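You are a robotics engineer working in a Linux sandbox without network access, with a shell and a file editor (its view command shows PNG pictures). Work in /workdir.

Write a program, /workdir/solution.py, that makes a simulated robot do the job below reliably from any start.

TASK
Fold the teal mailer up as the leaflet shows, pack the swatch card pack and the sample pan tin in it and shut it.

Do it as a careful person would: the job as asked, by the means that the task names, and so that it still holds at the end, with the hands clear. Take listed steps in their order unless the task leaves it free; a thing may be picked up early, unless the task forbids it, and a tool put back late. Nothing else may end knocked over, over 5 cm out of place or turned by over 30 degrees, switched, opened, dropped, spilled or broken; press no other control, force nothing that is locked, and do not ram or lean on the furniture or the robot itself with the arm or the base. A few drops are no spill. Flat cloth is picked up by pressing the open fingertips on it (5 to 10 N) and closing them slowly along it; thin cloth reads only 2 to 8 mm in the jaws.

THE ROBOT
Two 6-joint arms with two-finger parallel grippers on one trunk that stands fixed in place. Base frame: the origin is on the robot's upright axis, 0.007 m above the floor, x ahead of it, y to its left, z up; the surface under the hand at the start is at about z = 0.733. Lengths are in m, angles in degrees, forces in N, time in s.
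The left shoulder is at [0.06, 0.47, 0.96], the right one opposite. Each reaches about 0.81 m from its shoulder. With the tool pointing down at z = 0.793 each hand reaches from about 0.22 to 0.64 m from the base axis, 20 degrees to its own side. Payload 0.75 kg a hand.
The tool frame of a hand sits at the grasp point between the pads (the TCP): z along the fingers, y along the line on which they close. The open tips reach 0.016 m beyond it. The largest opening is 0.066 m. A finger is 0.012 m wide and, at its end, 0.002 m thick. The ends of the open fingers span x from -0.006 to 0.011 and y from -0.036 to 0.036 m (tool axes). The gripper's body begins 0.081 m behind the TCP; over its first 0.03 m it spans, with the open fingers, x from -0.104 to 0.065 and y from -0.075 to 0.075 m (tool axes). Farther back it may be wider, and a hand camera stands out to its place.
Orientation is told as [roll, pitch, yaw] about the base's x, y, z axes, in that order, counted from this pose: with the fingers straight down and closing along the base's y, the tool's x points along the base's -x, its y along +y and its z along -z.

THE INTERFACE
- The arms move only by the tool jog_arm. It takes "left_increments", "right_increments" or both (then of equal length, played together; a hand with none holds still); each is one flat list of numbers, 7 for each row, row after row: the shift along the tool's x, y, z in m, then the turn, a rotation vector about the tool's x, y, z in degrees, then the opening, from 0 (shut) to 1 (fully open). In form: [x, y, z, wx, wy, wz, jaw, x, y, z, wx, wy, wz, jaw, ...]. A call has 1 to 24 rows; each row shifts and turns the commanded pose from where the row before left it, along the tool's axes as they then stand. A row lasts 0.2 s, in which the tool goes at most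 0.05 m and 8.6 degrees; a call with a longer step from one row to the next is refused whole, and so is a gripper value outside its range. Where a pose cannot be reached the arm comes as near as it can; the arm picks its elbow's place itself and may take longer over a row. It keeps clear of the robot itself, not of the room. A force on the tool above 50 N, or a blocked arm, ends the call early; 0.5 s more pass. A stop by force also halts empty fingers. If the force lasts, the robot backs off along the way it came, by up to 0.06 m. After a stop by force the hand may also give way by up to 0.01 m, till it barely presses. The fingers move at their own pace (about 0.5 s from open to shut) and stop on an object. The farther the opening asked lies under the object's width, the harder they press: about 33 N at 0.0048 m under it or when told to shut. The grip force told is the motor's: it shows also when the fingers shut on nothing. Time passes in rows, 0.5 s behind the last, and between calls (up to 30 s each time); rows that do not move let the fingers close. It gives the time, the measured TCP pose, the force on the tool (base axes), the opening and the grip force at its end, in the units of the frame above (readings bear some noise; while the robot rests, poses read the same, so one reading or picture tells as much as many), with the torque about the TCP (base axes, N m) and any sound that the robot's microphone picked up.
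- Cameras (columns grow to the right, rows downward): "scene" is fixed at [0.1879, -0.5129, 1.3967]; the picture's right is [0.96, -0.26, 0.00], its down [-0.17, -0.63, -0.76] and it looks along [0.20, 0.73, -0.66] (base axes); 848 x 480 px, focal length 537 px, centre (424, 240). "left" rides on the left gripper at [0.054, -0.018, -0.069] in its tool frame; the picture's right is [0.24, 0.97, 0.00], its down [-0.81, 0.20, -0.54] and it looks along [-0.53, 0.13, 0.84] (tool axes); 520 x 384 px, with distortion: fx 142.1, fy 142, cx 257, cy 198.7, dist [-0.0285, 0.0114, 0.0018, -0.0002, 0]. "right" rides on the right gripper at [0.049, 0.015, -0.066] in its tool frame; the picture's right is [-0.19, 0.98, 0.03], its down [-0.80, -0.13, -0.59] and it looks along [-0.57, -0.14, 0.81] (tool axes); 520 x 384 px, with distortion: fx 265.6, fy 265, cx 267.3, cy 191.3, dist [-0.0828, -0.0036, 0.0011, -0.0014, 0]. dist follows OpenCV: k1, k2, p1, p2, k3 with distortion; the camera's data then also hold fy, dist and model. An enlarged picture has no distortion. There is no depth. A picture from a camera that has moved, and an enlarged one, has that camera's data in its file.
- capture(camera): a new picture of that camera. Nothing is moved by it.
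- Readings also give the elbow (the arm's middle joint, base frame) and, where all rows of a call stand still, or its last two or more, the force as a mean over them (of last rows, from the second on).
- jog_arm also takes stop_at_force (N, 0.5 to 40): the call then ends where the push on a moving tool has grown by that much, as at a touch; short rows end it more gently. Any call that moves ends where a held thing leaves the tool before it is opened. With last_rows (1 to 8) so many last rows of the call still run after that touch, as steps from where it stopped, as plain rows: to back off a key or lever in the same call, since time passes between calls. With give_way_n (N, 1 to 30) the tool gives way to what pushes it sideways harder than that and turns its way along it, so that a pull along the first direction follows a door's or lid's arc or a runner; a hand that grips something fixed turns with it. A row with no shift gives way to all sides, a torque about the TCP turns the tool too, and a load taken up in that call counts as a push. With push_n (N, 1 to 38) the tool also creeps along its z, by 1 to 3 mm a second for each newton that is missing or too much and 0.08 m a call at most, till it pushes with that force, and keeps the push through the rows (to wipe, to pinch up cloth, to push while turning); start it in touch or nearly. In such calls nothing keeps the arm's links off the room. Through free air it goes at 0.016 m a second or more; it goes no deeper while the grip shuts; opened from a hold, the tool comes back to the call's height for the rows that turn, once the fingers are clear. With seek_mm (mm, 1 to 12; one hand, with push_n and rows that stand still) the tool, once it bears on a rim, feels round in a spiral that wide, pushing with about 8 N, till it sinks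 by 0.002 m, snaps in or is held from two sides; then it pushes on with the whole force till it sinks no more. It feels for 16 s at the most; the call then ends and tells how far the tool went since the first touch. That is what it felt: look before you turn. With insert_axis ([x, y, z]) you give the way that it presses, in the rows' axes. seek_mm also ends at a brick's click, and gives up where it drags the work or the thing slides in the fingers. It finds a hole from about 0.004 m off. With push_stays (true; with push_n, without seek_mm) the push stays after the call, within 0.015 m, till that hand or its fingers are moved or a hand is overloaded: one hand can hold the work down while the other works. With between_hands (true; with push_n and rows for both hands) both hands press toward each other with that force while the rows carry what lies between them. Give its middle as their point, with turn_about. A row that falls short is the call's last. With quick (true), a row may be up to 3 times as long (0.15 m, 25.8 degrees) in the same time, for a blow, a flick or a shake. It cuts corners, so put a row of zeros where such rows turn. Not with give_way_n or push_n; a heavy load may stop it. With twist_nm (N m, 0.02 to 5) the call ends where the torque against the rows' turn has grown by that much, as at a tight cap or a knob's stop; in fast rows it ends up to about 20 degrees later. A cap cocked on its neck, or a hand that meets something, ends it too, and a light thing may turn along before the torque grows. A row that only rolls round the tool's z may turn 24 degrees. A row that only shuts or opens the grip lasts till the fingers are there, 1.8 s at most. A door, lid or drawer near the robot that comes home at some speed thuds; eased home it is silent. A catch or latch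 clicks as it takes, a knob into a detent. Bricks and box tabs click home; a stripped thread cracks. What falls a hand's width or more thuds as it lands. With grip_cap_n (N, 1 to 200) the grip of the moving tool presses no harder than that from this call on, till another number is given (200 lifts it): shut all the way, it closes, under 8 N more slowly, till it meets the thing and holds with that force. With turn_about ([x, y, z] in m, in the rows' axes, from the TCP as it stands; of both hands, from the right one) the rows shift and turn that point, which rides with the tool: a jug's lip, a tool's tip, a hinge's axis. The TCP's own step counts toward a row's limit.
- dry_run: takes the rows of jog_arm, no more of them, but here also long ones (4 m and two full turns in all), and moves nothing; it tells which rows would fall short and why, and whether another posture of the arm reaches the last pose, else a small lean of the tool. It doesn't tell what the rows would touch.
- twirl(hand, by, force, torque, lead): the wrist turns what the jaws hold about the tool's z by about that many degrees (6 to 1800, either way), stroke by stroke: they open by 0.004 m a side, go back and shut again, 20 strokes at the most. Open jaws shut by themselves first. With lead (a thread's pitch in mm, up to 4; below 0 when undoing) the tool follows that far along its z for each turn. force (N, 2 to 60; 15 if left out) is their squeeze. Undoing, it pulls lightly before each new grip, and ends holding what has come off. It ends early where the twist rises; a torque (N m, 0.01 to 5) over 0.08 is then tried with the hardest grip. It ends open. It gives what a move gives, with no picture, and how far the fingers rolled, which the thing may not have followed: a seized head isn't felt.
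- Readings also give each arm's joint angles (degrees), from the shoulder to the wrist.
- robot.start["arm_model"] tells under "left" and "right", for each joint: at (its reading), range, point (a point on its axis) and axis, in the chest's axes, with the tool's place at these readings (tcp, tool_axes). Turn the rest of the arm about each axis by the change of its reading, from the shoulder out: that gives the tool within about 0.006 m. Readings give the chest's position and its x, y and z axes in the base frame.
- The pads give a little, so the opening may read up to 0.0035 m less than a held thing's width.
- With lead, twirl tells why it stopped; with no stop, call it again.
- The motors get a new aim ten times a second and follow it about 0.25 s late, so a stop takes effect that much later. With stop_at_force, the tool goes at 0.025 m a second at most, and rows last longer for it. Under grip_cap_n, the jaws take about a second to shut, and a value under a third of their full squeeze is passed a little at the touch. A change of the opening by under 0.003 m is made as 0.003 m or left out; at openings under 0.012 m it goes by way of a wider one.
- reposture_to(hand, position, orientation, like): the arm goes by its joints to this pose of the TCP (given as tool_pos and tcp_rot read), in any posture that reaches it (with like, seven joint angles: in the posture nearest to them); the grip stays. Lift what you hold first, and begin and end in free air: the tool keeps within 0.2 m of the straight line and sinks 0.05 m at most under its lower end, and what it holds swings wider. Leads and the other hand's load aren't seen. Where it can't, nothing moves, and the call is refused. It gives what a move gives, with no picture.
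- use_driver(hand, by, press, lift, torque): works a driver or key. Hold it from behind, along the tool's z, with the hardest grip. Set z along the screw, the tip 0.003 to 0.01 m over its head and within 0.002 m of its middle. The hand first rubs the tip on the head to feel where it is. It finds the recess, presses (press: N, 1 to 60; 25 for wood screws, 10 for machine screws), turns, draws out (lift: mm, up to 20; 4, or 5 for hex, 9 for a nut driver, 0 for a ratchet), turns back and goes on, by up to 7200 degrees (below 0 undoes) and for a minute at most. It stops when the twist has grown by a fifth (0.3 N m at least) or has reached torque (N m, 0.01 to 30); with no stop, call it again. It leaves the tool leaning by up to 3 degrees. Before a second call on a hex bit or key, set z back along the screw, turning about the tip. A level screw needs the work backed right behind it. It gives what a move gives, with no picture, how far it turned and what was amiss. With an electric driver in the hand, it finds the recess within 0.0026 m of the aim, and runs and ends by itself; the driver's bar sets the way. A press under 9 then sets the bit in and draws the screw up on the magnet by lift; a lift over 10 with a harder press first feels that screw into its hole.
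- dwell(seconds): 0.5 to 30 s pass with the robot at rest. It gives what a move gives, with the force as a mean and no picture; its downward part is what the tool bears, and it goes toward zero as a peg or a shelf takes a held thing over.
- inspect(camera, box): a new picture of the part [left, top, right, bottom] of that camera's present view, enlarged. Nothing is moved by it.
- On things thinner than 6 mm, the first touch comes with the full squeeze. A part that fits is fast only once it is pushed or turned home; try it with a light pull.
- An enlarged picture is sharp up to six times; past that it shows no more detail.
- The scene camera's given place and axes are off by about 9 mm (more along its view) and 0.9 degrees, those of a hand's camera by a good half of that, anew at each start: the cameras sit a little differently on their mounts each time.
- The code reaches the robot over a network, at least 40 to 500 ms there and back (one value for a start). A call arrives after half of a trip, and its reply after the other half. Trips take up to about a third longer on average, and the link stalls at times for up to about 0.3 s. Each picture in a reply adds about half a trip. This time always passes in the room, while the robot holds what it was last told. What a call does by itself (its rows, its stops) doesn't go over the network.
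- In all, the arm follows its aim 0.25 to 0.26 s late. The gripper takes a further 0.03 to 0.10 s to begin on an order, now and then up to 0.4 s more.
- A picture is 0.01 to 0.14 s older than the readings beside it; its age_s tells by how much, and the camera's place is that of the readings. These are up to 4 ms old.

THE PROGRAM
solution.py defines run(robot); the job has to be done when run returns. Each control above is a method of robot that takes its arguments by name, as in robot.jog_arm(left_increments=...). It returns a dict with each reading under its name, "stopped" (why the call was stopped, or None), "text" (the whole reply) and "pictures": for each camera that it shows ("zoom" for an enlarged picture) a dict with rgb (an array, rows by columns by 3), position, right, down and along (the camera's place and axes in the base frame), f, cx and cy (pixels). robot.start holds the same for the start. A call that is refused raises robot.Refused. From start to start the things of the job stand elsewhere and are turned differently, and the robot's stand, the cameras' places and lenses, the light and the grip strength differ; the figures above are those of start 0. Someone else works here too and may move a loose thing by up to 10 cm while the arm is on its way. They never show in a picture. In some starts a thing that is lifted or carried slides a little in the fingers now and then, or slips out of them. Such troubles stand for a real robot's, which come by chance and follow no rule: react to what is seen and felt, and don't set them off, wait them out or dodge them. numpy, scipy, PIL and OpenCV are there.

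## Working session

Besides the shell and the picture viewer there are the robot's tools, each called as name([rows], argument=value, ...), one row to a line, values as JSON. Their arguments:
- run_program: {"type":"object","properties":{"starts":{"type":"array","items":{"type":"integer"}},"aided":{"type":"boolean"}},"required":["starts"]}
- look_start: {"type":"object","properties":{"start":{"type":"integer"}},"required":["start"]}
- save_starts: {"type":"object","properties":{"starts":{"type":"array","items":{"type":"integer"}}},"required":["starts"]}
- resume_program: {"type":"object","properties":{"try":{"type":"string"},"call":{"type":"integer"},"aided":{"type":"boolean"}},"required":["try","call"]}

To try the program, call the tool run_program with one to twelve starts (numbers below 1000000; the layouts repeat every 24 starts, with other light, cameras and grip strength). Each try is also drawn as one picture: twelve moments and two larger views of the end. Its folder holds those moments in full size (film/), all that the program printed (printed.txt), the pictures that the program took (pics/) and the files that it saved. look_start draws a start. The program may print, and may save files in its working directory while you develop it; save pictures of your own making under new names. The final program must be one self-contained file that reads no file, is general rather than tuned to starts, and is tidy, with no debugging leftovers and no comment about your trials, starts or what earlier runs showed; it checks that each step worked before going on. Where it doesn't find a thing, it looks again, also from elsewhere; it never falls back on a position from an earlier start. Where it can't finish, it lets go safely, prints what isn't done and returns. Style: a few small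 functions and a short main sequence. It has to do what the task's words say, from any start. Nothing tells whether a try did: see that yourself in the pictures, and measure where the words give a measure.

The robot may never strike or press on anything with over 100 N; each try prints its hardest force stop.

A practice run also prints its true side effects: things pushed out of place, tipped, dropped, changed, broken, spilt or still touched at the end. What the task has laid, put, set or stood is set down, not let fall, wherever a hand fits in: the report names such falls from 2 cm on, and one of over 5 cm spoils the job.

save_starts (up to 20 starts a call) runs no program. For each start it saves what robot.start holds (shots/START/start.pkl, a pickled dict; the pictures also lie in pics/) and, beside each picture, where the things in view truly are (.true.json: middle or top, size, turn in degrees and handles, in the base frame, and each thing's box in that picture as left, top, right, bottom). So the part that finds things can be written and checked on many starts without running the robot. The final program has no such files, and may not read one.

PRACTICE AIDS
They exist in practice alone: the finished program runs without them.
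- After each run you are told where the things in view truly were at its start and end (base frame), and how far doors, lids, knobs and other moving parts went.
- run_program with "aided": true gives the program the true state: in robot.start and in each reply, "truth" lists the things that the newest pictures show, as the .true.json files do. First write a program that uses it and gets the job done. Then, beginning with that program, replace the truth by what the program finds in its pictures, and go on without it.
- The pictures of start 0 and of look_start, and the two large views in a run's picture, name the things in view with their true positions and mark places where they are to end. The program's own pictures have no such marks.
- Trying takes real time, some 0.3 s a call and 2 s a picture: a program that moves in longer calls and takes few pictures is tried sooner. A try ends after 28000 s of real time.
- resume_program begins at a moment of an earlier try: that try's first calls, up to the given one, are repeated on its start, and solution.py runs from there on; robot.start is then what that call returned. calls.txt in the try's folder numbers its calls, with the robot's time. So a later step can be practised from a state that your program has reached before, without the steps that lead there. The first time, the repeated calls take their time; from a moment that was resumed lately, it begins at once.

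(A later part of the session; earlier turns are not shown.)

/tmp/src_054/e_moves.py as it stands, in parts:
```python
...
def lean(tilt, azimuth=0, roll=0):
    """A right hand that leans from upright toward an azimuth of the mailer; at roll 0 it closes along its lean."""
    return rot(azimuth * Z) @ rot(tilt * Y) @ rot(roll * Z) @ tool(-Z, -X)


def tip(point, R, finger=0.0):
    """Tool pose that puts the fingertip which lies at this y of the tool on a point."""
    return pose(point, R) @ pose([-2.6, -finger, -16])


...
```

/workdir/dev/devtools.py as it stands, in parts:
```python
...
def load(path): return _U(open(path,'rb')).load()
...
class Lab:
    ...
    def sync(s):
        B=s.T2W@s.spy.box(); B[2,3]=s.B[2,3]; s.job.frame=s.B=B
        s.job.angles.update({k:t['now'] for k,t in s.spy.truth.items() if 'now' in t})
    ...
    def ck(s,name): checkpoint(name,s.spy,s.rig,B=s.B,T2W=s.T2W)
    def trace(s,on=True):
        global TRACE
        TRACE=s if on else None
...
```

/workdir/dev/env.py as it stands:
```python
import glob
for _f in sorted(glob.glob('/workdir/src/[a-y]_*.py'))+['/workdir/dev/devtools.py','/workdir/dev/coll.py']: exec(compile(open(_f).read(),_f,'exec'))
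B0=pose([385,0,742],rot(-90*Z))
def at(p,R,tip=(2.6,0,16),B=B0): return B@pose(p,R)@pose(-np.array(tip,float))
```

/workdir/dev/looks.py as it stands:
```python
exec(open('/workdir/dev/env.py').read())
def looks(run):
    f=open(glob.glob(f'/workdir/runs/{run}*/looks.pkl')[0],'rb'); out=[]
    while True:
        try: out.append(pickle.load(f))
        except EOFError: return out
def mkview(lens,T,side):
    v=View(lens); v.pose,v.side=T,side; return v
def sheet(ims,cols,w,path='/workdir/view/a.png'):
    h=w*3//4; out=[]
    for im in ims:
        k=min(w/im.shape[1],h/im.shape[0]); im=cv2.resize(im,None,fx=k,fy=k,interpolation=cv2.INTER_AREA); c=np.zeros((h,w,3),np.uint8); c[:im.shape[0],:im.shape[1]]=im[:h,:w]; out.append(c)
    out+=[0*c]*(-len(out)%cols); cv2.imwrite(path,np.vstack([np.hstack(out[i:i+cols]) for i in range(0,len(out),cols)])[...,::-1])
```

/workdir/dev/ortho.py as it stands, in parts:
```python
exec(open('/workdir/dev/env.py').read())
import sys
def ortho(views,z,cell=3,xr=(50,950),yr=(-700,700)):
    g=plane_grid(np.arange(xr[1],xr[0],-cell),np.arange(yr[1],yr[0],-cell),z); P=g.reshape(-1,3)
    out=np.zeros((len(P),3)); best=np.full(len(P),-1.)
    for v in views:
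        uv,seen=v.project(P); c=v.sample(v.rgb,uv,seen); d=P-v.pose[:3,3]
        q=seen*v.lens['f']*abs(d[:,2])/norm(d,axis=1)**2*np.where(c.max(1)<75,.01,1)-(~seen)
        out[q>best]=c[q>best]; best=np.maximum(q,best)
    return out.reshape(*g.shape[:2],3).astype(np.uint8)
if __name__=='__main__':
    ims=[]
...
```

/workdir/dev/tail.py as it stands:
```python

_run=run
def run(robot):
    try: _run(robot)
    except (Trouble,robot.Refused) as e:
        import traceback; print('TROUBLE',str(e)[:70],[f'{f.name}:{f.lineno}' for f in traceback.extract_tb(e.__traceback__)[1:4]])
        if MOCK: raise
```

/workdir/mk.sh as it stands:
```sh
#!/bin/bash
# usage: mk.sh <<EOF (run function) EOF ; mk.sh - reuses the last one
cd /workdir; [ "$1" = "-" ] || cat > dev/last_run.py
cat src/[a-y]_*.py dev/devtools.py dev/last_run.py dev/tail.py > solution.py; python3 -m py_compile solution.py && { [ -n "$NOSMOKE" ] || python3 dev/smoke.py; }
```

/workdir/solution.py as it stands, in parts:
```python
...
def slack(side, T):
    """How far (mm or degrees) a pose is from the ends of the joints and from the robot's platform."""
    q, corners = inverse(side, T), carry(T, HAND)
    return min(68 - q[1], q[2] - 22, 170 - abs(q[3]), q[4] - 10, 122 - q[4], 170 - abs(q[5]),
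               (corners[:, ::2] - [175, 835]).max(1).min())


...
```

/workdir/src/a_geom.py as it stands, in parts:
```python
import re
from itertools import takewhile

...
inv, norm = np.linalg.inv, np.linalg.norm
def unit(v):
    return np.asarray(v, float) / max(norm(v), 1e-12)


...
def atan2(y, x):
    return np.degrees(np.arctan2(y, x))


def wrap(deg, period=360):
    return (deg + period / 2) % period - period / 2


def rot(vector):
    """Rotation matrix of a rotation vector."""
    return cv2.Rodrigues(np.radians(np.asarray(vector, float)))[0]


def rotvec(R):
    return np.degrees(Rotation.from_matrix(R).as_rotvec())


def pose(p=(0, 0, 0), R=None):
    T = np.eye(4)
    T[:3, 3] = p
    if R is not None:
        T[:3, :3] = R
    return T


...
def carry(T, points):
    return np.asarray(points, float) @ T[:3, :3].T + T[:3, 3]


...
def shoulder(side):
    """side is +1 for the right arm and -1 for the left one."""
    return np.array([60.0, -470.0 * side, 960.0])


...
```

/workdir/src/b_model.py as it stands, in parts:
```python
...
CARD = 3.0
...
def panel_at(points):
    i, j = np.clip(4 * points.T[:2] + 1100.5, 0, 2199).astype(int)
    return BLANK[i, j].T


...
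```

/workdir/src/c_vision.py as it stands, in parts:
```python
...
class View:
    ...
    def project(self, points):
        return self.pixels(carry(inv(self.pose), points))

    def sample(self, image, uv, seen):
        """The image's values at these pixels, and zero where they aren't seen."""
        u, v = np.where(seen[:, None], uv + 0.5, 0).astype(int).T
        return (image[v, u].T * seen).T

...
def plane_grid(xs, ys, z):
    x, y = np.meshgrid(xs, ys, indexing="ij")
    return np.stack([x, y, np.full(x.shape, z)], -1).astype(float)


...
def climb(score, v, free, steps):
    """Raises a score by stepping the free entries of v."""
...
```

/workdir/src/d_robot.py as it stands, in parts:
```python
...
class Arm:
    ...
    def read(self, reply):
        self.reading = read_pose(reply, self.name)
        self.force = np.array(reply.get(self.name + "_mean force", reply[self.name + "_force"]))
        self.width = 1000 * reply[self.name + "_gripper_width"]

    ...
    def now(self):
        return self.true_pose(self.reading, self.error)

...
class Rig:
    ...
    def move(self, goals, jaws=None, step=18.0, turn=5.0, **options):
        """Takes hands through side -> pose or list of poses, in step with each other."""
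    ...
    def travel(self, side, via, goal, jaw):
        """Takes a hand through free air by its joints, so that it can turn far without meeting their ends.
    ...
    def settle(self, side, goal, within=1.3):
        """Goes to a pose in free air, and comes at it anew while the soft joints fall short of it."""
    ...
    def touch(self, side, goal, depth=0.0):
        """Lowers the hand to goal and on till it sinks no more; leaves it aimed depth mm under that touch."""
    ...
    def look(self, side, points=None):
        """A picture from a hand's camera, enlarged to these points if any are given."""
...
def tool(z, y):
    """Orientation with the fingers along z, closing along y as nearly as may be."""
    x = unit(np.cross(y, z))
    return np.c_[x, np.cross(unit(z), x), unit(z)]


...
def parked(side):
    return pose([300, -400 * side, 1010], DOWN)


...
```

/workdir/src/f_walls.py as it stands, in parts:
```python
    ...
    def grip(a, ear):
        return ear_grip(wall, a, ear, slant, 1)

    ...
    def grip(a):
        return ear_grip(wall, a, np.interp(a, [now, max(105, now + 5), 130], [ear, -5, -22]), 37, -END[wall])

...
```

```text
truly, parts that move: teal mailer left front ear turns from 90 (shut) to 0 (open) degrees: -0 at the start, -0 to -0 on the way, 0 at the end; teal mailer left outer wall turns from 90 (shut) to 0 (open) degrees: -0 at the start, -0 to -0 on the way, 0 at the end; teal mailer left wall top turns from 90 (shut) to 0 (open) degrees: -0 at the start, -0 to -0 on the way, -0 at the end; teal mailer left inner wall turns from 90 (shut) to 0 (open) degrees: -0 at the start, -0 to -0 on the way, -0 at the end; teal mailer front wall turns from 90 (shut) to 0 (open) degrees: 0 at the start, 0 to 0 on the way, 0 at the end; teal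 mailer right inner wall turns from 90 (shut) to 0 (open) degrees: -0 at the start, -0 to -0 on the way, -0 at the end; teal mailer right wall top turns from 90 (shut) to 0 (open) degrees: -0 at the start, -0 to -0 on the way, -0 at the end; teal mailer left back ear turns from 90 (shut) to 0 (open) degrees: 0 at the start, 0 to 0 on the way, 0 at the end
CHECKPOINT cal call 30 t 61.8
drag -1 6 [-2. 44. 19.] -1.0 err [11.7  5.9  0. ] 11.0
drag -1 6 [-0. 42. 19.] -1.0 err [-5.1 -6.3  0. ] -11.0

start 66: the program ran to its end; ended at 187 s after 78 calls; force stops 0; side effects: none; picture: runs/056_start66/film.png
truly, at the start (base frame, m): teal mailer middle [0.337, 0.093, 0.75], turned -94.0 degrees; swatch card pack middle [0.36, -0.195, 0.757], turned 121.0 degrees; teal mailer inside top [0.341, 0.092, 0.751], turned -94.0 degrees; sample pan tin middle [0.474, 0.309, 0.758], turned -30.0 degrees; teal mailer right wall top middle [0.327, -0.052, 0.75], turned to -0.0 degrees (shut 90.0, open 0.0); teal mailer right inner wall middle [0.325, -0.083, 0.75], turned to -0.0 degrees (shut 90.0, open 0.0); teal mailer right outer wall middle [0.33, -0.02, 0.75], turned to 0.0 degrees (shut 90.0, open 0.0); teal mailer right front ear middle [0.251, -0.004, 0.75], turned to -0.0 degrees (shut 90.0, open 0.0); teal mailer left wall top middle [0.347, 0.237, 0.75], turned to -0.0 degrees (shut 90.0, open 0.0); teal mailer left outer wall middle [0.345, 0.205, 0.75], turned to -0.0 degrees (shut 90.0, open 0.0); teal mailer left inner wall middle [0.349, 0.269, 0.75], turned to -0.0 degrees (shut 90.0, open 0.0); teal mailer left back ear middle [0.423, 0.189, 0.75], turned to 0.0 degrees (shut 90.0, open 0.0); teal mailer left front ear middle [0.265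, 0.2, 0.75], turned to -0.0 degrees (shut 90.0, open 0.0); teal mailer right back ear middle [0.409, -0.015, 0.75], turned to 0.0 degrees (shut 90.0, open 0.0); teal mailer front wall middle [0.257, 0.098, 0.75], turned to 0.0 degrees (shut 90.0, open 0.0); teal mailer back wall middle [0.418, 0.087, 0.75], turned to -0.0 degrees (shut 90.0, open 0.0)
truly, at the end (base frame, m): teal mailer middle [0.317, 0.107, 0.75], turned -95.0 degrees; swatch card pack middle [0.36, -0.195, 0.757], turned 121.0 degrees; teal mailer inside top [0.321, 0.107, 0.752], turned -95.0 degrees; sample pan tin middle [0.474, 0.309, 0.758], turned -30.0 degrees; teal mailer left inner wall middle [0.332, 0.283, 0.75], turned to -0.0 degrees (shut 90.0, open 0.0); teal mailer left wall top middle [0.329, 0.251, 0.75], turned to -0.0 degrees (shut 90.0, open 0.0); teal mailer left outer wall middle [0.327, 0.219, 0.75], turned to 0.0 degrees (shut 90.0, open 0.0); teal mailer left front ear middle [0.247, 0.216, 0.75], turned to 0.0 degrees (shut 90.0, open 0.0); teal mailer left back ear middle [0.404, 0.202, 0.75], turned to 0.0 degrees (shut 90.0, open 0.0); teal mailer left lid wing middle [0.484, 0.186, 0.75], turned to 0.0 degrees (shut 90.0, open 0.0); teal mailer front wall middle [0.237, 0.114, 0.75], turned to 0.0 degrees (shut 90.0, open 0.0); teal mailer back wall middle [0.397, 0.1, 0.75], turned to 0.0 degrees (shut 90.0, open 0.0); teal mailer right inner wall middle [0.301, -0.069, 0.75], turned to -0.0 degrees (shut 90.0, open 0.0); teal mailer lid middle [0.476, 0.093, 0.75], turned to 0.0 degrees (shut 90.0, open 0.0); teal mailer right wall top middle [0.304, -0.037, 0.75], turned to -0.0 degrees (shut 90.0, open 0.0)
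truly, parts that move: teal mailer right wall top turns from 90 (shut) to 0 (open) degrees: -0 at the start, -0 to -0 on the way, -0 at the end; teal mailer right inner wall turns from 90 (shut) to 0 (open) degrees: -0 at the start, -0 to -0 on the way, -0 at the end; teal mailer right outer wall turns from 90 (shut) to 0 (open) degrees: 0 at the start, 0 to 0 on the way, 0 at the end; teal mailer right front ear turns from 90 (shut) to 0 (open) degrees: -0 at the start, -0 to -0 on the way, 0 at the end; teal mailer left wall top turns from 90 (shut) to 0 (open) degrees: -0 at the start, -0 to -0 on the way, -0 at the end; teal mailer left outer wall turns from 90 (shut) to 0 (open) degrees: -0 at the start, -0 to -0 on the way, 0 at the end; teal mailer left inner wall turns from 90 (shut) to 0 (open) degrees: -0 at the start, -0 to -0 on the way, -0 at the end; teal mailer left back ear turns from 90 (shut) to 0 (open) degrees: 0 at the start, 0 to 0 on the way, 0 at the end
CHECKPOINT cal call 30 t 63.4
drag -1 6 [-3. 45. 19.] -1.0 err [8.  5.2 0. ] 10.0
drag -1 6 [ 0. 42. 19.] -1.0 err [-4.9 -4.3  0. ] -11.0
```

```bash
cd /workdir
for d in runs/056*; do a=$(stat -c %Y $d/solution.py); b=$(stat -c %Y $d/film); echo -n "$(basename $d) $(date -u -d @$a +%M:%S) $((b-a)); "; done; echo; tail -12 runs/056_start0/log.txt; grep -n -i "drag" -A14 runs/026_start23/solution.py | sed -n 1,45p
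```

```text
056_start0 40:59 139; 056_start1 41:39 134; 056_start11 41:13 21; 056_start13 41:01 126; 056_start17 41:11 142; 056_start18 41:14 133; 056_start19 41:01 40; 056_start2 41:26 130; 056_start20 41:28 141; 056_start5 41:27 133; 056_start66 41:14 132; 056_start9 41:28 70; 
61 L(25 42 0) e(-5 2 4) F(-9 8 0) w66 box(3 -0 0 y-0 t0) 
62 L(25 42 63) e(-1 0 -2) F(0 -1 -4) w66 box(4 -1 0 y-0 t0) 
65 L(27 -261 263) e(-0 -1 1) F(-5 2 1) w66 box(4 -1 0 y-0 t0) 
69 L(0 45 63) e(-0 0 -1) F(5 -8 2) w66 box(0 0 0 y-0 t0) 
70 L(0 45 10) e(1 -0 -1) F(0 1 3) w66 box(0 0 0 y-0 t0) 
71 L(0 45 3) e(1 0 1) F(0 -1 5) w66 box(0 0 0 y-0 t0) 
72 L(0 45 1) e(1 0 3) F(3 -5 8) w66 box(0 0 0 y-0 t0) 
73 L(0 45 -1) e(1 0 5) F(3 -6 11) w66 box(0 0 0 y-0 t0) 
74 L(0 45 -0) e(1 1 4) F(-3 3 8) w66 box(0 0 0 y-0 t0) 
75 L(-2 30 -0) e(-2 4 5) F(-7 11 -1) w66 box(-0 -1 0 y-0 t0) 
76 L(-2 30 63) e(-1 -0 -1) F(1 -1 -6) w66 box(-0 -2 0 y-0 t0) 
79 L(23 -260 263) e(1 -2 1) F(-5 2 0) w66 box(-0 -2 0 y-0 t0) 
```

```bash
cd /workdir && ./mk.sh <<'E'
def run(robot):
    L=Lab(robot,'056_start0/cal'); rig=L.rig; job=L.job; L.trace(); s=-1; arm=rig.arms[s]
    for k,(tilt,roll,jaw,depth) in enumerate(((0,0,66,12),(0,0,0,5),(20,90,66,6),(20,-90,66,6),(45,90,66,6),(40,-90,66,6),(25,0,0,6),(50,0,0,6))):
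        p=carry(L.B,[0,0,CARD]); out=unit((shoulder(s)-p)*[1,1,0]); T=tip(p,lean(tilt,atan2(out[1],out[0])+25,roll))
        if slack(s,T)<0: print('skip',k); continue
        rig.travel(s,parked(s),pose(40*Z)@T,jaw); rig.settle(s,pose(7*Z)@T,3); rig.touch(s,T,depth); r=[]
        for d in(np.cross(Z,out)*30,np.cross(Z,out)*-30,out*25,out*-25):
            a=arm.now(); c=carry(inv(L.B),p); rig.move({s:pose(d)@arm.aim},step=5); L.sync(); u=unit(d); r+=[f'{(carry(L.B,c)-p)@u:.0f}/{(arm.now()-a)[:3,3]@u:.0f}']
        print(tilt,roll,jaw,depth,*r); rig.move({s:pose(60*Z)@arm.aim})
E
```

```text
smoke ok 91 []
```

resume_program(try="056_start0", call=30, aided=true)

```text
start 0: the program ran to its end; ended at 332 s after 109 calls; force stops 0; side effects: none; picture: runs/057_start0/film.png
truly, at the start (base frame, m): teal mailer middle [0.358, 0.144, 0.734], turned -172.0 degrees; swatch card pack middle [0.449, -0.189, 0.741], turned 79.0 degrees; teal mailer inside top [0.359, 0.14, 0.736], turned -172.0 degrees; sample pan tin middle [0.442, 0.357, 0.742], turned 47.0 degrees; teal mailer right lid wing middle [0.287, -0.027, 0.734], turned to 0.0 degrees (shut 90.0, open 0.0); teal mailer left front ear middle [0.449, 0.236, 0.734], turned to -0.0 degrees (shut 90.0, open 0.0); teal mailer right back ear middle [0.267, 0.052, 0.734], turned to 0.0 degrees (shut 90.0, open 0.0); teal mailer front wall middle [0.348, 0.223, 0.734], turned to 0.0 degrees (shut 90.0, open 0.0); teal mailer lid middle [0.38, -0.014, 0.734], turned to -0.0 degrees (shut 90.0, open 0.0); teal mailer back wall middle [0.369, 0.064, 0.734], turned to -0.0 degrees (shut 90.0, open 0.0); teal mailer tuck flap middle [0.39, -0.089, 0.734], turned to -0.0 degrees (shut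 90.0, open 0.0); teal mailer right outer wall middle [0.247, 0.129, 0.734], turned to -0.0 degrees (shut 90.0, open 0.0); teal mailer right wall top middle [0.215, 0.124, 0.734], turned to -0.0 degrees (shut 90.0, open 0.0); teal mailer right front ear middle [0.246, 0.208, 0.734], turned to -0.0 degrees (shut 90.0, open 0.0); teal mailer right inner wall middle [0.184, 0.12, 0.734], turned to -0.0 degrees (shut 90.0, open 0.0); teal mailer left lid wing middle [0.472, -0.002, 0.734], turned to 0.0 degrees (shut 90.0, open 0.0)
truly, at the end (base frame, m): teal mailer middle [0.379, 0.075, 0.734], turned -172.0 degrees; swatch card pack middle [0.455, -0.215, 0.741], turned 95.0 degrees; teal mailer inside top [0.38, 0.071, 0.736], turned -172.0 degrees; sample pan tin middle [0.442, 0.357, 0.742], turned 47.0 degrees; teal mailer front wall middle [0.368, 0.155, 0.734], turned to 0.0 degrees (shut 90.0, open 0.0); teal mailer back wall middle [0.391, -0.005, 0.734], turned to 0.0 degrees (shut 90.0, open 0.0); teal mailer right outer wall middle [0.268, 0.059, 0.734], turned to -0.0 degrees (shut 90.0, open 0.0); teal mailer right front ear middle [0.266, 0.138, 0.734], turned to -0.0 degrees (shut 90.0, open 0.0); teal mailer left outer wall middle [0.491, 0.092, 0.734], turned to 0.0 degrees (shut 90.0, open 0.0); teal mailer right back ear middle [0.29, -0.018, 0.734], turned to 0.0 degrees (shut 90.0, open 0.0); teal mailer right wall top middle [0.236, 0.054, 0.734], turned to 0.1 degrees (shut 90.0, open 0.0); teal mailer left front ear middle [0.469, 0.169, 0.734], turned to 0.0 degrees (shut 90.0, open 0.0); teal mailer left back ear middle [0.492, 0.012, 0.734], turned to 0.0 degrees (shut 90.0, open 0.0); teal mailer left wall top middle [0.523, 0.097,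 0.734], turned to -0.0 degrees (shut 90.0, open 0.0); teal mailer lid middle [0.403, -0.082, 0.734], turned to -0.0 degrees (shut 90.0, open 0.0); teal mailer right inner wall middle [0.205, 0.049, 0.734], turned to -0.0 degrees (shut 90.0, open 0.0)
truly, parts that move: teal mailer right lid wing turns from 90 (shut) to 0 (open) degrees: 0 at the start, 0 to 0 on the way, 0 at the end; teal mailer left front ear turns from 90 (shut) to 0 (open) degrees: -0 at the start, -0 to -0 on the way, 0 at the end; teal mailer right back ear turns from 90 (shut) to 0 (open) degrees: 0 at the start, 0 to 0 on the way, 0 at the end; teal mailer front wall turns from 90 (shut) to 0 (open) degrees: 0 at the start, 0 to 0.1 on the way, 0 at the end; teal mailer lid turns from 90 (shut) to 0 (open) degrees: -0 at the start, -0 to -0 on the way, -0 at the end; teal mailer back wall turns from 90 (shut) to 0 (open) degrees: -0 at the start, -0 to -0 on the way, 0 at the end; teal mailer tuck flap turns from 90 (shut) to 0 (open) degrees: -0 at the start, -0 to -0 on the way, 0 at the end; teal mailer right outer wall turns from 90 (shut) to 0 (open) degrees: -0 at the start, -0 to -0 on the way, -0 at the end
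0 0 66 12 10/11 -1/-0 14/18 9/11
0 0 0 5 12/17 3/12 8/23 17/19
20 90 66 6 13/21 5/16 6/23 16/20
20 -90 66 6 12/21 5/16 6/23 14/20
45 90 66 6 -0/29 0/30 0/23 -0/24
40 -90 66 6 12/21 5/16 6/24 15/21
25 0 0 6 8/22 4/19 6/24 14/22
50 0 0 6 -0/23 1/20 1/24 0/22
```

```bash
cd /workdir && ./mk.sh <<'E'
def run(robot):
    L=Lab(robot,'056_start0/cal'); rig=L.rig; job=L.job; L.trace(); s=-1; arm=rig.arms[s]
    T=max((tip([x,0,0],tool(-Z,e*X)) for x in(76.75,-76.75) for e in(1,-1)),key=lambda T:slack(s,L.B@T)); x0=T[0,3]
    loc=lambda:carry(inv(L.B)@arm.now(),[2.6,0,16])-[x0,0,0]
    rig.travel(s,parked(s),L.B@pose(40*Z)@T,0); best=[]
    for dx in(-3,-2,-1.3,-.6,0,.6,1.3,2,3):
        rig.settle(s,L.B@pose([dx,0,7])@T,.8); a=loc(); rig.move({s:[L.B@pose([dx,0,-2])@T]*2},step=2); b=loc(); print(dx,a,b,arm.force); best.append((b[2],dx)); rig.move({s:L.B@pose([dx,0,12])@T}); L.sync()
    z,dx=min(best)
    for k in range(5):
        rig.settle(s,L.B@pose([dx,0,7])@T,.6); rig.move({s:[L.B@pose([dx,0,-2])@T]*2},step=2)
        if loc()[2]<z+.7: break
        rig.move({s:L.B@pose([dx,0,12])@T})
    print('in',k,loc(),job.grip(s,14),loc()); rig.look(s,carry(L.B,[[x0+a,b,0] for a in(-15,15) for b in(-15,15)])); L.ck('slot')
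    C=pose([0,45,0]); B=L.B; T=inv(B)@arm.aim
    for turn,d in((0,[0,20,1]),(15,[-20,0,0]),(-25,[0,0,0]),(10,[20,0,0])):
        path=[pose(u*np.array(d))@B@C@pose(R=rot(u*turn*Z))@inv(C) for u in np.linspace(0,1,6)]; B=path[-1]
        rig.move({s:path@T},step=6,turn=3); L.sync(); E=inv(B@C)@L.B@C; print('err',B[:3,:3]@E[:3,3],rotvec(E[:3,:3])[2].round(1),loc(),arm.width)
E
```

```text
smoke ok 50 []
```

resume_program(try="056_start0", call=30, aided=true)

```text
start 0: the program ran to its end; ended at 150 s after 53 calls; force stops 0; side effects: post box is still touched; picture: runs/058_start0/film.png
truly, at the start (base frame, m): teal mailer middle [0.358, 0.144, 0.734], turned -172.0 degrees; swatch card pack middle [0.449, -0.189, 0.741], turned 79.0 degrees; teal mailer inside top [0.359, 0.14, 0.736], turned -172.0 degrees; sample pan tin middle [0.442, 0.357, 0.742], turned 47.0 degrees; teal mailer right lid wing middle [0.287, -0.027, 0.734], turned to 0.0 degrees (shut 90.0, open 0.0); teal mailer left front ear middle [0.449, 0.236, 0.734], turned to -0.0 degrees (shut 90.0, open 0.0); teal mailer right back ear middle [0.267, 0.052, 0.734], turned to 0.0 degrees (shut 90.0, open 0.0); teal mailer front wall middle [0.348, 0.223, 0.734], turned to 0.0 degrees (shut 90.0, open 0.0); teal mailer lid middle [0.38, -0.014, 0.734], turned to -0.0 degrees (shut 90.0, open 0.0); teal mailer back wall middle [0.369, 0.064, 0.734], turned to -0.0 degrees (shut 90.0, open 0.0); teal mailer tuck flap middle [0.39, -0.089, 0.734], turned to -0.0 degrees (shut 90.0, open 0.0); teal mailer right outer wall middle [0.247, 0.129, 0.734], turned to -0.0 degrees (shut 90.0, open 0.0); teal mailer right wall top middle [0.215, 0.124, 0.734], turned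 to -0.0 degrees (shut 90.0, open 0.0); teal mailer right front ear middle [0.246, 0.208, 0.734], turned to -0.0 degrees (shut 90.0, open 0.0); teal mailer right inner wall middle [0.184, 0.12, 0.734], turned to -0.0 degrees (shut 90.0, open 0.0); teal mailer left lid wing middle [0.472, -0.002, 0.734], turned to 0.0 degrees (shut 90.0, open 0.0)
truly, at the end (base frame, m): teal mailer middle [0.356, 0.164, 0.734], turned -172.0 degrees; swatch card pack middle [0.449, -0.189, 0.741], turned 79.0 degrees; teal mailer inside top [0.356, 0.16, 0.736], turned -172.0 degrees; sample pan tin middle [0.442, 0.357, 0.742], turned 47.0 degrees; teal mailer right outer wall middle [0.244, 0.15, 0.734], turned to 0.0 degrees (shut 90.0, open 0.0); teal mailer right wall top middle [0.212, 0.145, 0.734], turned to -0.0 degrees (shut 90.0, open 0.0); teal mailer right back ear middle [0.265, 0.073, 0.734], turned to 0.0 degrees (shut 90.0, open 0.0); teal mailer right front ear middle [0.244, 0.229, 0.734], turned to 0.0 degrees (shut 90.0, open 0.0); teal mailer right inner wall middle [0.181, 0.141, 0.734], turned to -0.0 degrees (shut 90.0, open 0.0); teal mailer back wall middle [0.366, 0.084, 0.734], turned to 0.0 degrees (shut 90.0, open 0.0); teal mailer front wall middle [0.345, 0.244, 0.734], turned to 0.0 degrees (shut 90.0, open 0.0); teal mailer right lid wing middle [0.285, -0.006, 0.734], turned to 0.0 degrees (shut 90.0, open 0.0); teal mailer lid middle [0.377, 0.006, 0.734], turned to 0.0 degrees (shut 90.0, open 0.0); teal mailer left outer wall middle [0.467, 0.179, 0.734], turned to 0.0 degrees (shut 90.0, open 0.0); teal mailer left back ear middle [0.468, 0.1, 0.734], turned to 0.1 degrees (shut 90.0, open 0.0); teal mailer left front ear middle [0.447,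 0.256, 0.734], turned to 0.0 degrees (shut 90.0, open 0.0)
truly, parts that move: teal mailer right lid wing turns from 90 (shut) to 0 (open) degrees: 0 at the start, 0 to 0 on the way, 0 at the end; teal mailer left front ear turns from 90 (shut) to 0 (open) degrees: -0 at the start, -0 to -0 on the way, 0 at the end; teal mailer right back ear turns from 90 (shut) to 0 (open) degrees: 0 at the start, 0 to 0 on the way, 0 at the end; teal mailer front wall turns from 90 (shut) to 0 (open) degrees: 0 at the start, 0 to 0 on the way, 0 at the end; teal mailer lid turns from 90 (shut) to 0 (open) degrees: -0 at the start, -0 to -0 on the way, 0 at the end; teal mailer back wall turns from 90 (shut) to 0 (open) degrees: -0 at the start, -0 to -0 on the way, 0 at the end; teal mailer tuck flap turns from 90 (shut) to 0 (open) degrees: -0 at the start, -0 to -0 on the way, -0 at the end; teal mailer right outer wall turns from 90 (shut) to 0 (open) degrees: -0 at the start, -0 to -0 on the way, 0 at the end
-3 [-3.1 -0.1  6.9] [-3.8  0.3  4.2] [-7.8 10.8 17. ]
-2 [-1.6 -0.1  6.9] [-1.2 -0.7  3.6] [-3.2  5.7 15.5]
-1.3 [-1.   0.3  7.4] [-0.6 -0.7  1.1] [-1.5  7.5 14.2]
-0.6 [-0.8 -0.2  6.4] [ 0.  -0.9  1.2] [-3.6  8.3 15.7]
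0 [-0.1 -0.4  6.7] [ 0.7 -1.2  1.3] [-2.8  6.7 13.2]
0.6 [ 0.5 -0.3  7.5] [ 1.  -1.1  1. ] [-3.   6.7 10.8]
1.3 [1.1 0.1 6.3] [ 1.7 -0.4  1.3] [-2.6  6.2  9.9]
2 [2.2 0.5 6.8] [ 2.4 -0.5  4.2] [-6.1 10.4 21.8]
3 [3.2 0.1 6.4] [ 3.5 -0.2  4.3] [-5.1  8.6 17.4]
in 0 [-0.1  0.7  1.3] 0.0 [-0.5  1.1  1.5]
CHECKPOINT slot call 79 t 140.9
err [ 0.1 -2.  -1. ] -0.0 [0.3 1.5 1.5] 0.0
err [ 3.5  2.3 -1. ] 0.0 [0.  1.7 1.6] 0.0
err [ 1.1 -2.3 -1. ] 1.0 [0.8 1.1 2. ] 1.0
err [-0.9  0.  -1. ] 0.0 [0.7 0.1 2.4] 1.0
```

```bash
cd /workdir && python3 - <<'E'
exec(open('/workdir/dev/looks.py').read())
st=pickle.load(open('/workdir/shots/0/start.pkl','rb')); m=st['arm_model']['right']; print(str(m)[:100]); print([j['range'] for j in (m['joints'] if 'joints' in m else m.values()) if isinstance(j,dict)])
D={d.split('start')[1].split('/')[0]:pickle.load(open(d,'rb')) for d in sorted(glob.glob('/workdir/runs/056*/data.pkl'))}
print([(k,len(i[2])) for k,d in D.items() for i in d['items']])
sheet([v[0]['rgb'] for d in D.values() for i in d['items'] for v in i[2]],6,310)
sheet([v[0]['rgb'] for k in('0','2','17','20','66') for v in D[k]['over']],7,270,'/workdir/view/b.png')
E
```

```text
{'at': [62.9, 33.42, 0.0, 43.51, 0.07, 103.98, 62.8], 'range': [[-175.0, 175.0], [-104.0, 70.0], [0.
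[]
[('0', 1), ('0', 1), ('1', 1), ('1', 1), ('13', 1), ('13', 1), ('17', 1), ('17', 1), ('18', 1), ('18', 1), ('2', 1), ('2', 0), ('20', 1), ('20', 1), ('5', 1), ('5', 1), ('66', 1), ('66', 1)]
```

View /workdir/view/a.png

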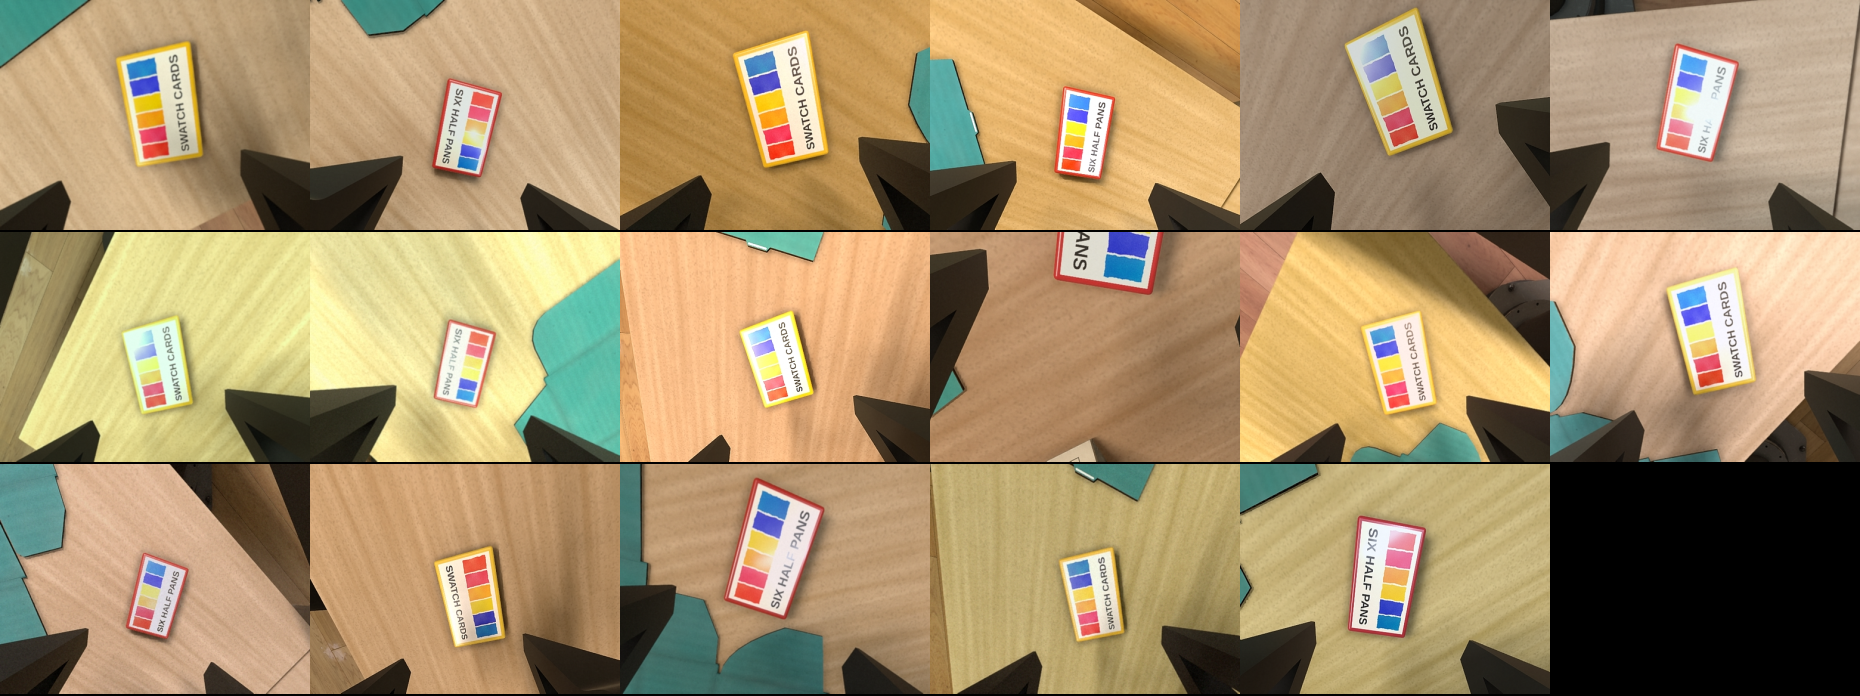

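View /workdir/view/b.png

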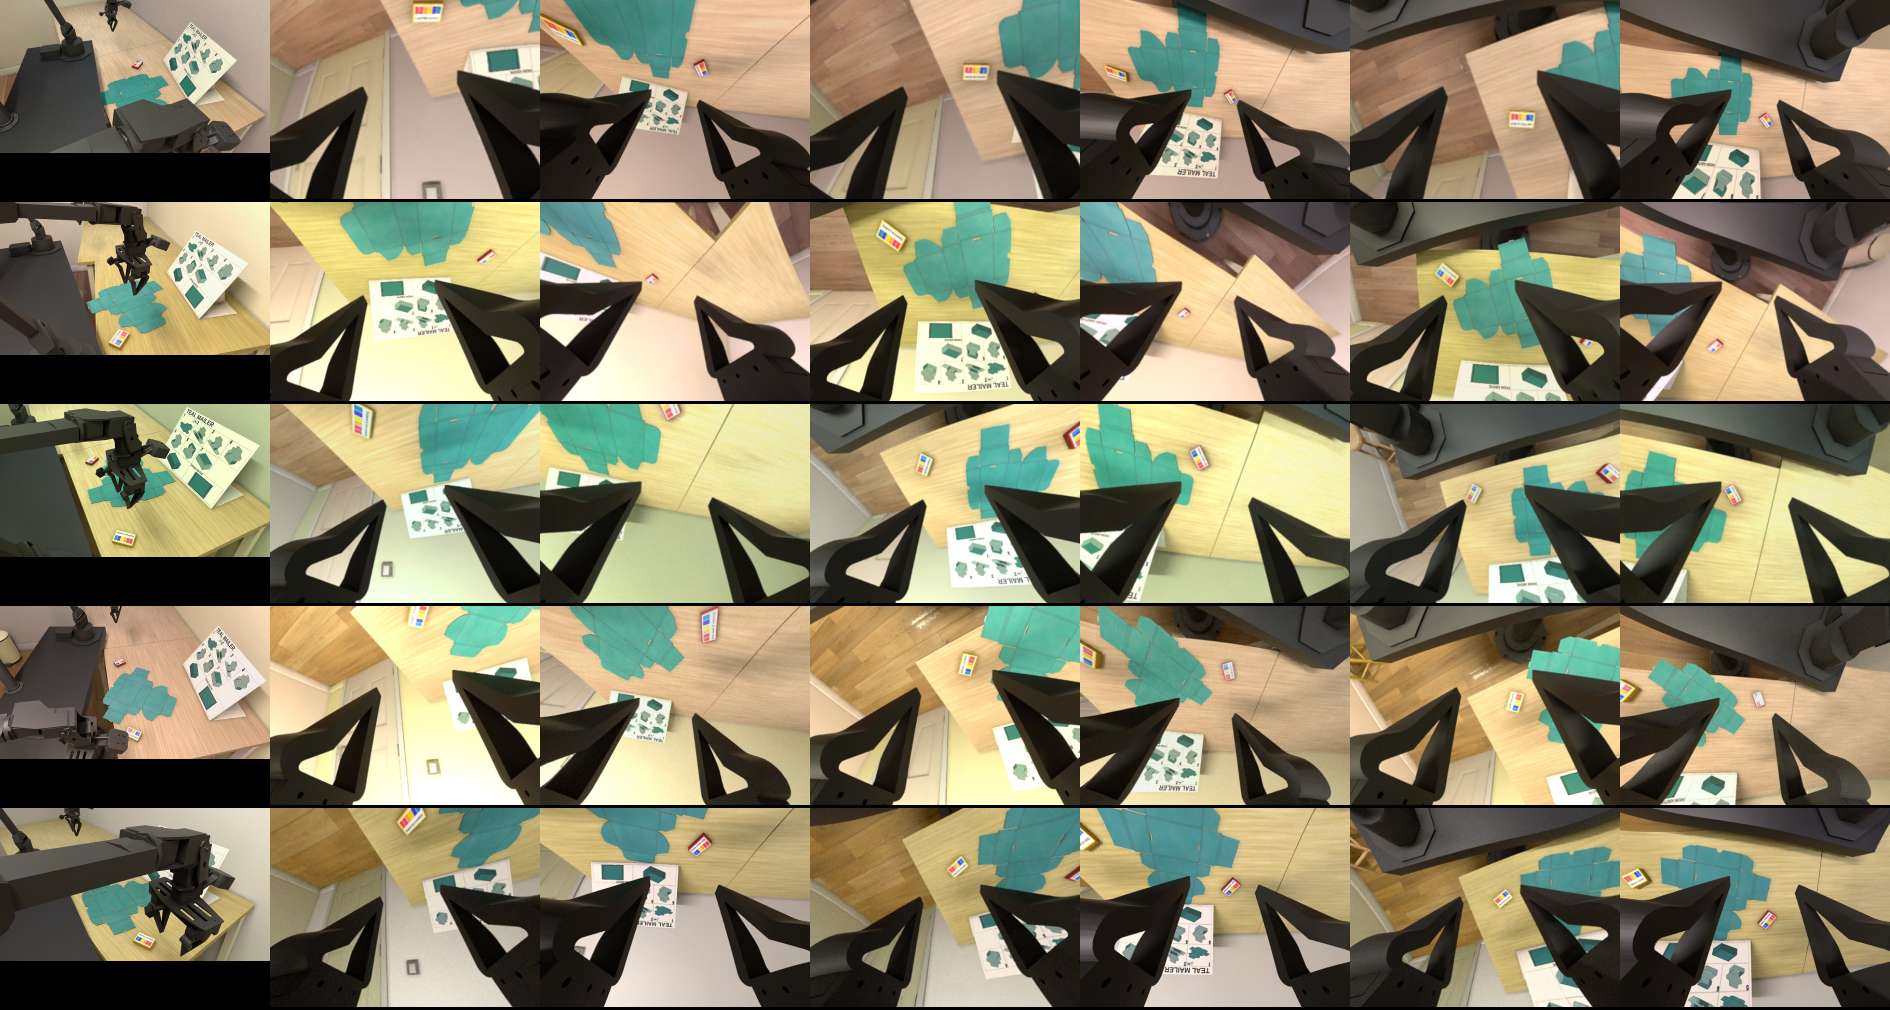

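```bash
cd /workdir && cat > dev/d56.py <<'E'
exec(open('/workdir/dev/looks.py').read())
D={d.split('start')[1].split('/')[0]:pickle.load(open(d,'rb')) for d in sorted(glob.glob('/workdir/runs/056*/data.pkl'))}
E
python3 - <<'E'
exec(open('/workdir/dev/d56.py').read())
st=pickle.load(open('/workdir/shots/0/start.pkl','rb')); print(st['arm_model']['right']['range'])
out=[[],[]]
for k,d in D.items():
    for j,(I,(w,l,h),V) in enumerate(d['items']):
        for a in V:
            v=mkview(*a); g=plane_grid(np.linspace(-.6,.6,241)*l,np.linspace(-.6,.6,241)*l,h); uv,seen=v.project(carry(I,g.reshape(-1,3)))
            if not seen.all(): continue
            im=v.sample(v.rgb,uv,seen).reshape(241,241,3)
            if (im[:,:120,2]-im[:,:120,0]).mean()<(im[:,120:,2]-im[:,120:,0]).mean(): im=im[::-1,::-1]
            out[j].append(im)
M=[np.median(o,0) for o in out]
for m in M: print([m[100,c].round().astype(int).tolist() for c in(49,77,106,134,163,191)],m[130,120].round(),m[142:160,50:190].mean((0,1)).round())
im=cv2.resize(np.hstack([m[:240,:240] for m in M]).astype(np.uint8),None,fx=2,fy=2); im[::40]//=2; im[:,::40]//=2
cv2.imwrite('/workdir/view/a.png',im[80:400,:,::-1])
E
```

```text
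[[-175.0, 175.0], [-104.0, 70.0], [0.0, 0.0], [2.0, 178.0], [-175.0, 175.0], [-105.0, 126.0], [-175.0, 175.0]]
[[245, 245, 229], [244, 245, 229], [249, 243, 228], [251, 240, 226], [251, 237, 219], [251, 238, 222]] [245. 217. 142.] [203. 153. 139.]
[[237, 237, 226], [240, 241, 230], [230, 229, 226], [237, 242, 231], [241, 248, 244], [231, 233, 236]] [240. 238. 157.] [196. 165. 161.]
```

View /workdir/view/a.png

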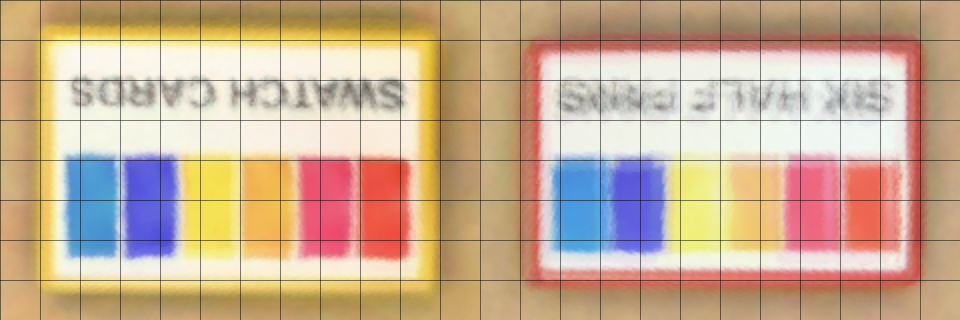

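```bash
cd /workdir && cat >> src/c_vision.py <<'E'

LABEL = plane_grid(np.linspace(-0.27, 0.27, 28), np.linspace(-0.45, 0.45, 46), 0.24).reshape(-1, 3)  # in a thing's lengths
PAINTS = np.array([(240, 240, 235), (70, 150, 215), (85, 85, 220), (243, 230, 95), (243, 185, 95), (235, 90, 120), (238, 85, 70)])
LABEL_COLOURS = PAINTS[np.where(abs(LABEL[:, 0] - 0.12) < 0.12, np.floor(LABEL[:, 1] / 0.146 + 4).astype(int) % 7, 0)]
Item = namedtuple("Item", "match pose length")


def find_items(views, table):
    """The things that bear a label with a row of paint swatches, the best match first."""
    def place(v):
        return pose([*v[:2], table], rot(v[2] * Z))

    def match(v):
        uv, seen = view.project(carry(place(v), LABEL * v[3]))
        a, b = (unit((c - c.mean(0)).ravel()) for c in (view.sample(view.rgb, uv, seen), LABEL_COLOURS))
        return a @ b - ((v[3] - 74) / 70) ** 2

    grid, found, items = plane_grid(np.arange(150, 800, 3), np.arange(-700, 700, 3), table + 18), [], []
    for view in views:
        red, green, blue = view.sample(view.rgb, *view.project(grid.reshape(-1, 3))).T.reshape(3, *grid.shape[:2])
        blueness = cv2.blur(blue - np.maximum(red, green), (3, 3))
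        peaks = (blueness == cv2.dilate(blueness, np.ones((31, 31)))) & (blueness > 12)
        for spot in grid[peaks][np.argsort(-blueness[peaks])[:5]]:
            v = max((np.r_[(spot - rot(yaw * Z) @ [9, -16, 0])[:2], yaw, 74] for yaw in range(0, 360, 15)), key=match)
            v = climb(match, v, range(4), (6, 3, 1.5, 0.7))
            found.append(Item(match(v), place(v), v[3]))
    for item in sorted(found, key=lambda item: -item.match):
        if item.match > 0.65 and all(norm((item.pose - other.pose)[:2, 3]) > 40 for other in items):
            items.append(item)
    return items[:2]


CELL = 8
TABLE_GRID = plane_grid(np.arange(0, 900, CELL), np.arange(-760, 760, CELL), 0)


def cells(points):
    return tuple(np.clip((points - TABLE_GRID[0, 0])[..., :2] / CELL + 0.5, 0, np.array(TABLE_GRID.shape[:2]) - 1).astype(int).T)


def distance_to(marked):
    """How far each cell of the table's grid is from the marked cells, or from a list of points."""
    grid = np.ones(TABLE_GRID.shape[:2], np.uint8)
    grid[marked if marked.dtype == bool else cells(marked)] = 0
    return CELL * cv2.distanceTransform(grid, cv2.DIST_L2, 5)


def table_top(views, table, covered):
    """The cells that look like the table round the covered cells, and join up with those."""
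    near, votes = distance_to(covered).ravel(), np.zeros(covered.size)
    for view in views:
        uv, seen = view.project(TABLE_GRID.reshape(-1, 3) + table * Z)
        seen &= ~view.sample(view.robot, uv, seen)
        colour, ring = np.log(view.sample(view.rgb, uv, seen) + 10), seen & (near > 10) & (near < 70)
        if ring.sum() > 60:
            off = colour - np.median(colour[ring], 0)
            votes += seen * np.where((off.std(1) < 0.06) & (abs(off.mean(1)) < 0.28), 1, -1.2)
    top = cv2.medianBlur(np.uint8((votes > 0) | (near < 17)).reshape(covered.shape), 5)
    parts = cv2.connectedComponents(top)[1]
    return np.isin(parts, parts[covered])


E
sed -i 's/^from itertools import takewhile/from collections import namedtuple\nfrom itertools import product, takewhile/' src/a_geom.py
cat > dev/t_map.py <<'E'
exec(open('/workdir/dev/d56.py').read())
exec(open('/workdir/dev/ortho.py').read().split("if __name__")[0].split('import sys')[1])
ims=[]
def err(I,l,its):
    if not its: return 'none'
    it=min(its,key=lambda a:norm((a.pose-I)[:2,3])); E=inv(I)@it.pose
    return f'{it.match:.2f}({E[0,3]:.1f} {E[1,3]:.1f} y{wrap(rotvec(E[:3,:3])[2],180):.0f} l{it.length-l:.1f})'
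for k,d in D.items():
    V=[mkview(*a) for a in d['over']]; z=d['B'][2,3]; t=time.time(); its=find_items(V,z); t=time.time()-t
    print(k,f'{t:.1f}s',*[err(I,s[1],its)+' Z'+err(I,s[1],find_items([mkview(*a) for a in v],z)) for I,s,v in d['items']])
    cov=(panel_at(carry(inv(d['B']),TABLE_GRID))>0)|(distance_to(np.array([i.pose[:3,3] for i in its]))<45)
    top=table_top(V,z,cov); im=ortho(V,z,4,(0,900),(-760,760))
    for p in TABLE_GRID[top&(distance_to(~top)<9)]: cv2.circle(im,(int((760-p[1])/4),int((900-p[0])/4)),1,(0,0,255),-1)
    cv2.putText(im,k,(5,20),0,.7,(255,0,0),2); ims.append(cv2.resize(im,None,fx=1.5,fy=1.5))
cv2.imwrite('/workdir/view/a.png',np.vstack([np.hstack(ims[i:i+3]) for i in(0,3,6)])[...,::-1])
E
python3 dev/t_map.py
```

```text
0 0.3s 0.88(1.9 0.5 y2 l0.1) Z0.83(1.9 0.4 y1 l-0.5) 0.86(-0.9 2.3 y1 l-4.2) Z0.77(-2.1 -0.8 y1 l-2.7)
1 0.3s 0.88(0.9 -0.1 y-1 l-2.9) Z0.84(0.4 1.0 y0 l-2.0) 0.85(0.8 -1.6 y1 l-3.2) Z0.85(0.8 -0.8 y0 l-1.0)
13 0.2s 0.86(-0.1 0.5 y-0 l-1.0) Znone 0.85(1.2 -3.7 y-0 l-2.7) Z0.85(-0.0 -1.9 y-0 l-2.0)
17 0.3s 0.87(1.3 -0.5 y-1 l-1.2) Z0.68(1.7 -2.1 y-2 l-2.9) 0.84(-0.3 -0.2 y-1 l-2.8) Z0.88(-1.1 0.6 y-0 l-1.3)
18 0.2s 0.88(0.8 1.2 y-0 l-0.5) Z0.72(0.2 1.5 y-0 l0.2) 0.85(-0.3 1.5 y-0 l-2.7) Znone
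2 0.3s 0.88(-1.3 -0.2 y1 l-2.0) Z0.87(-1.3 0.8 y0 l0.3) 0.79(-0.4 0.4 y-1 l-4.2) Znone
20 0.3s 0.87(-0.5 1.4 y-0 l0.2) Z0.83(-0.2 0.7 y-0 l-1.2) 0.84(0.8 0.2 y1 l-2.3) Z0.77(0.8 0.2 y-0 l-3.0)
5 0.2s 0.88(-0.5 0.3 y-0 l-1.5) Z0.84(-0.5 1.0 y-0 l-1.5) 0.83(-1.9 -0.5 y0 l-2.2) Z0.86(-0.2 1.1 y0 l-1.5)
66 0.3s 0.88(-0.4 -0.3 y-0 l0.2) Z0.79(-0.0 0.4 y1 l-1.3) 0.85(-0.3 -0.0 y-1 l-2.0) Z0.73(-0.3 0.8 y-2 l-3.6)
```

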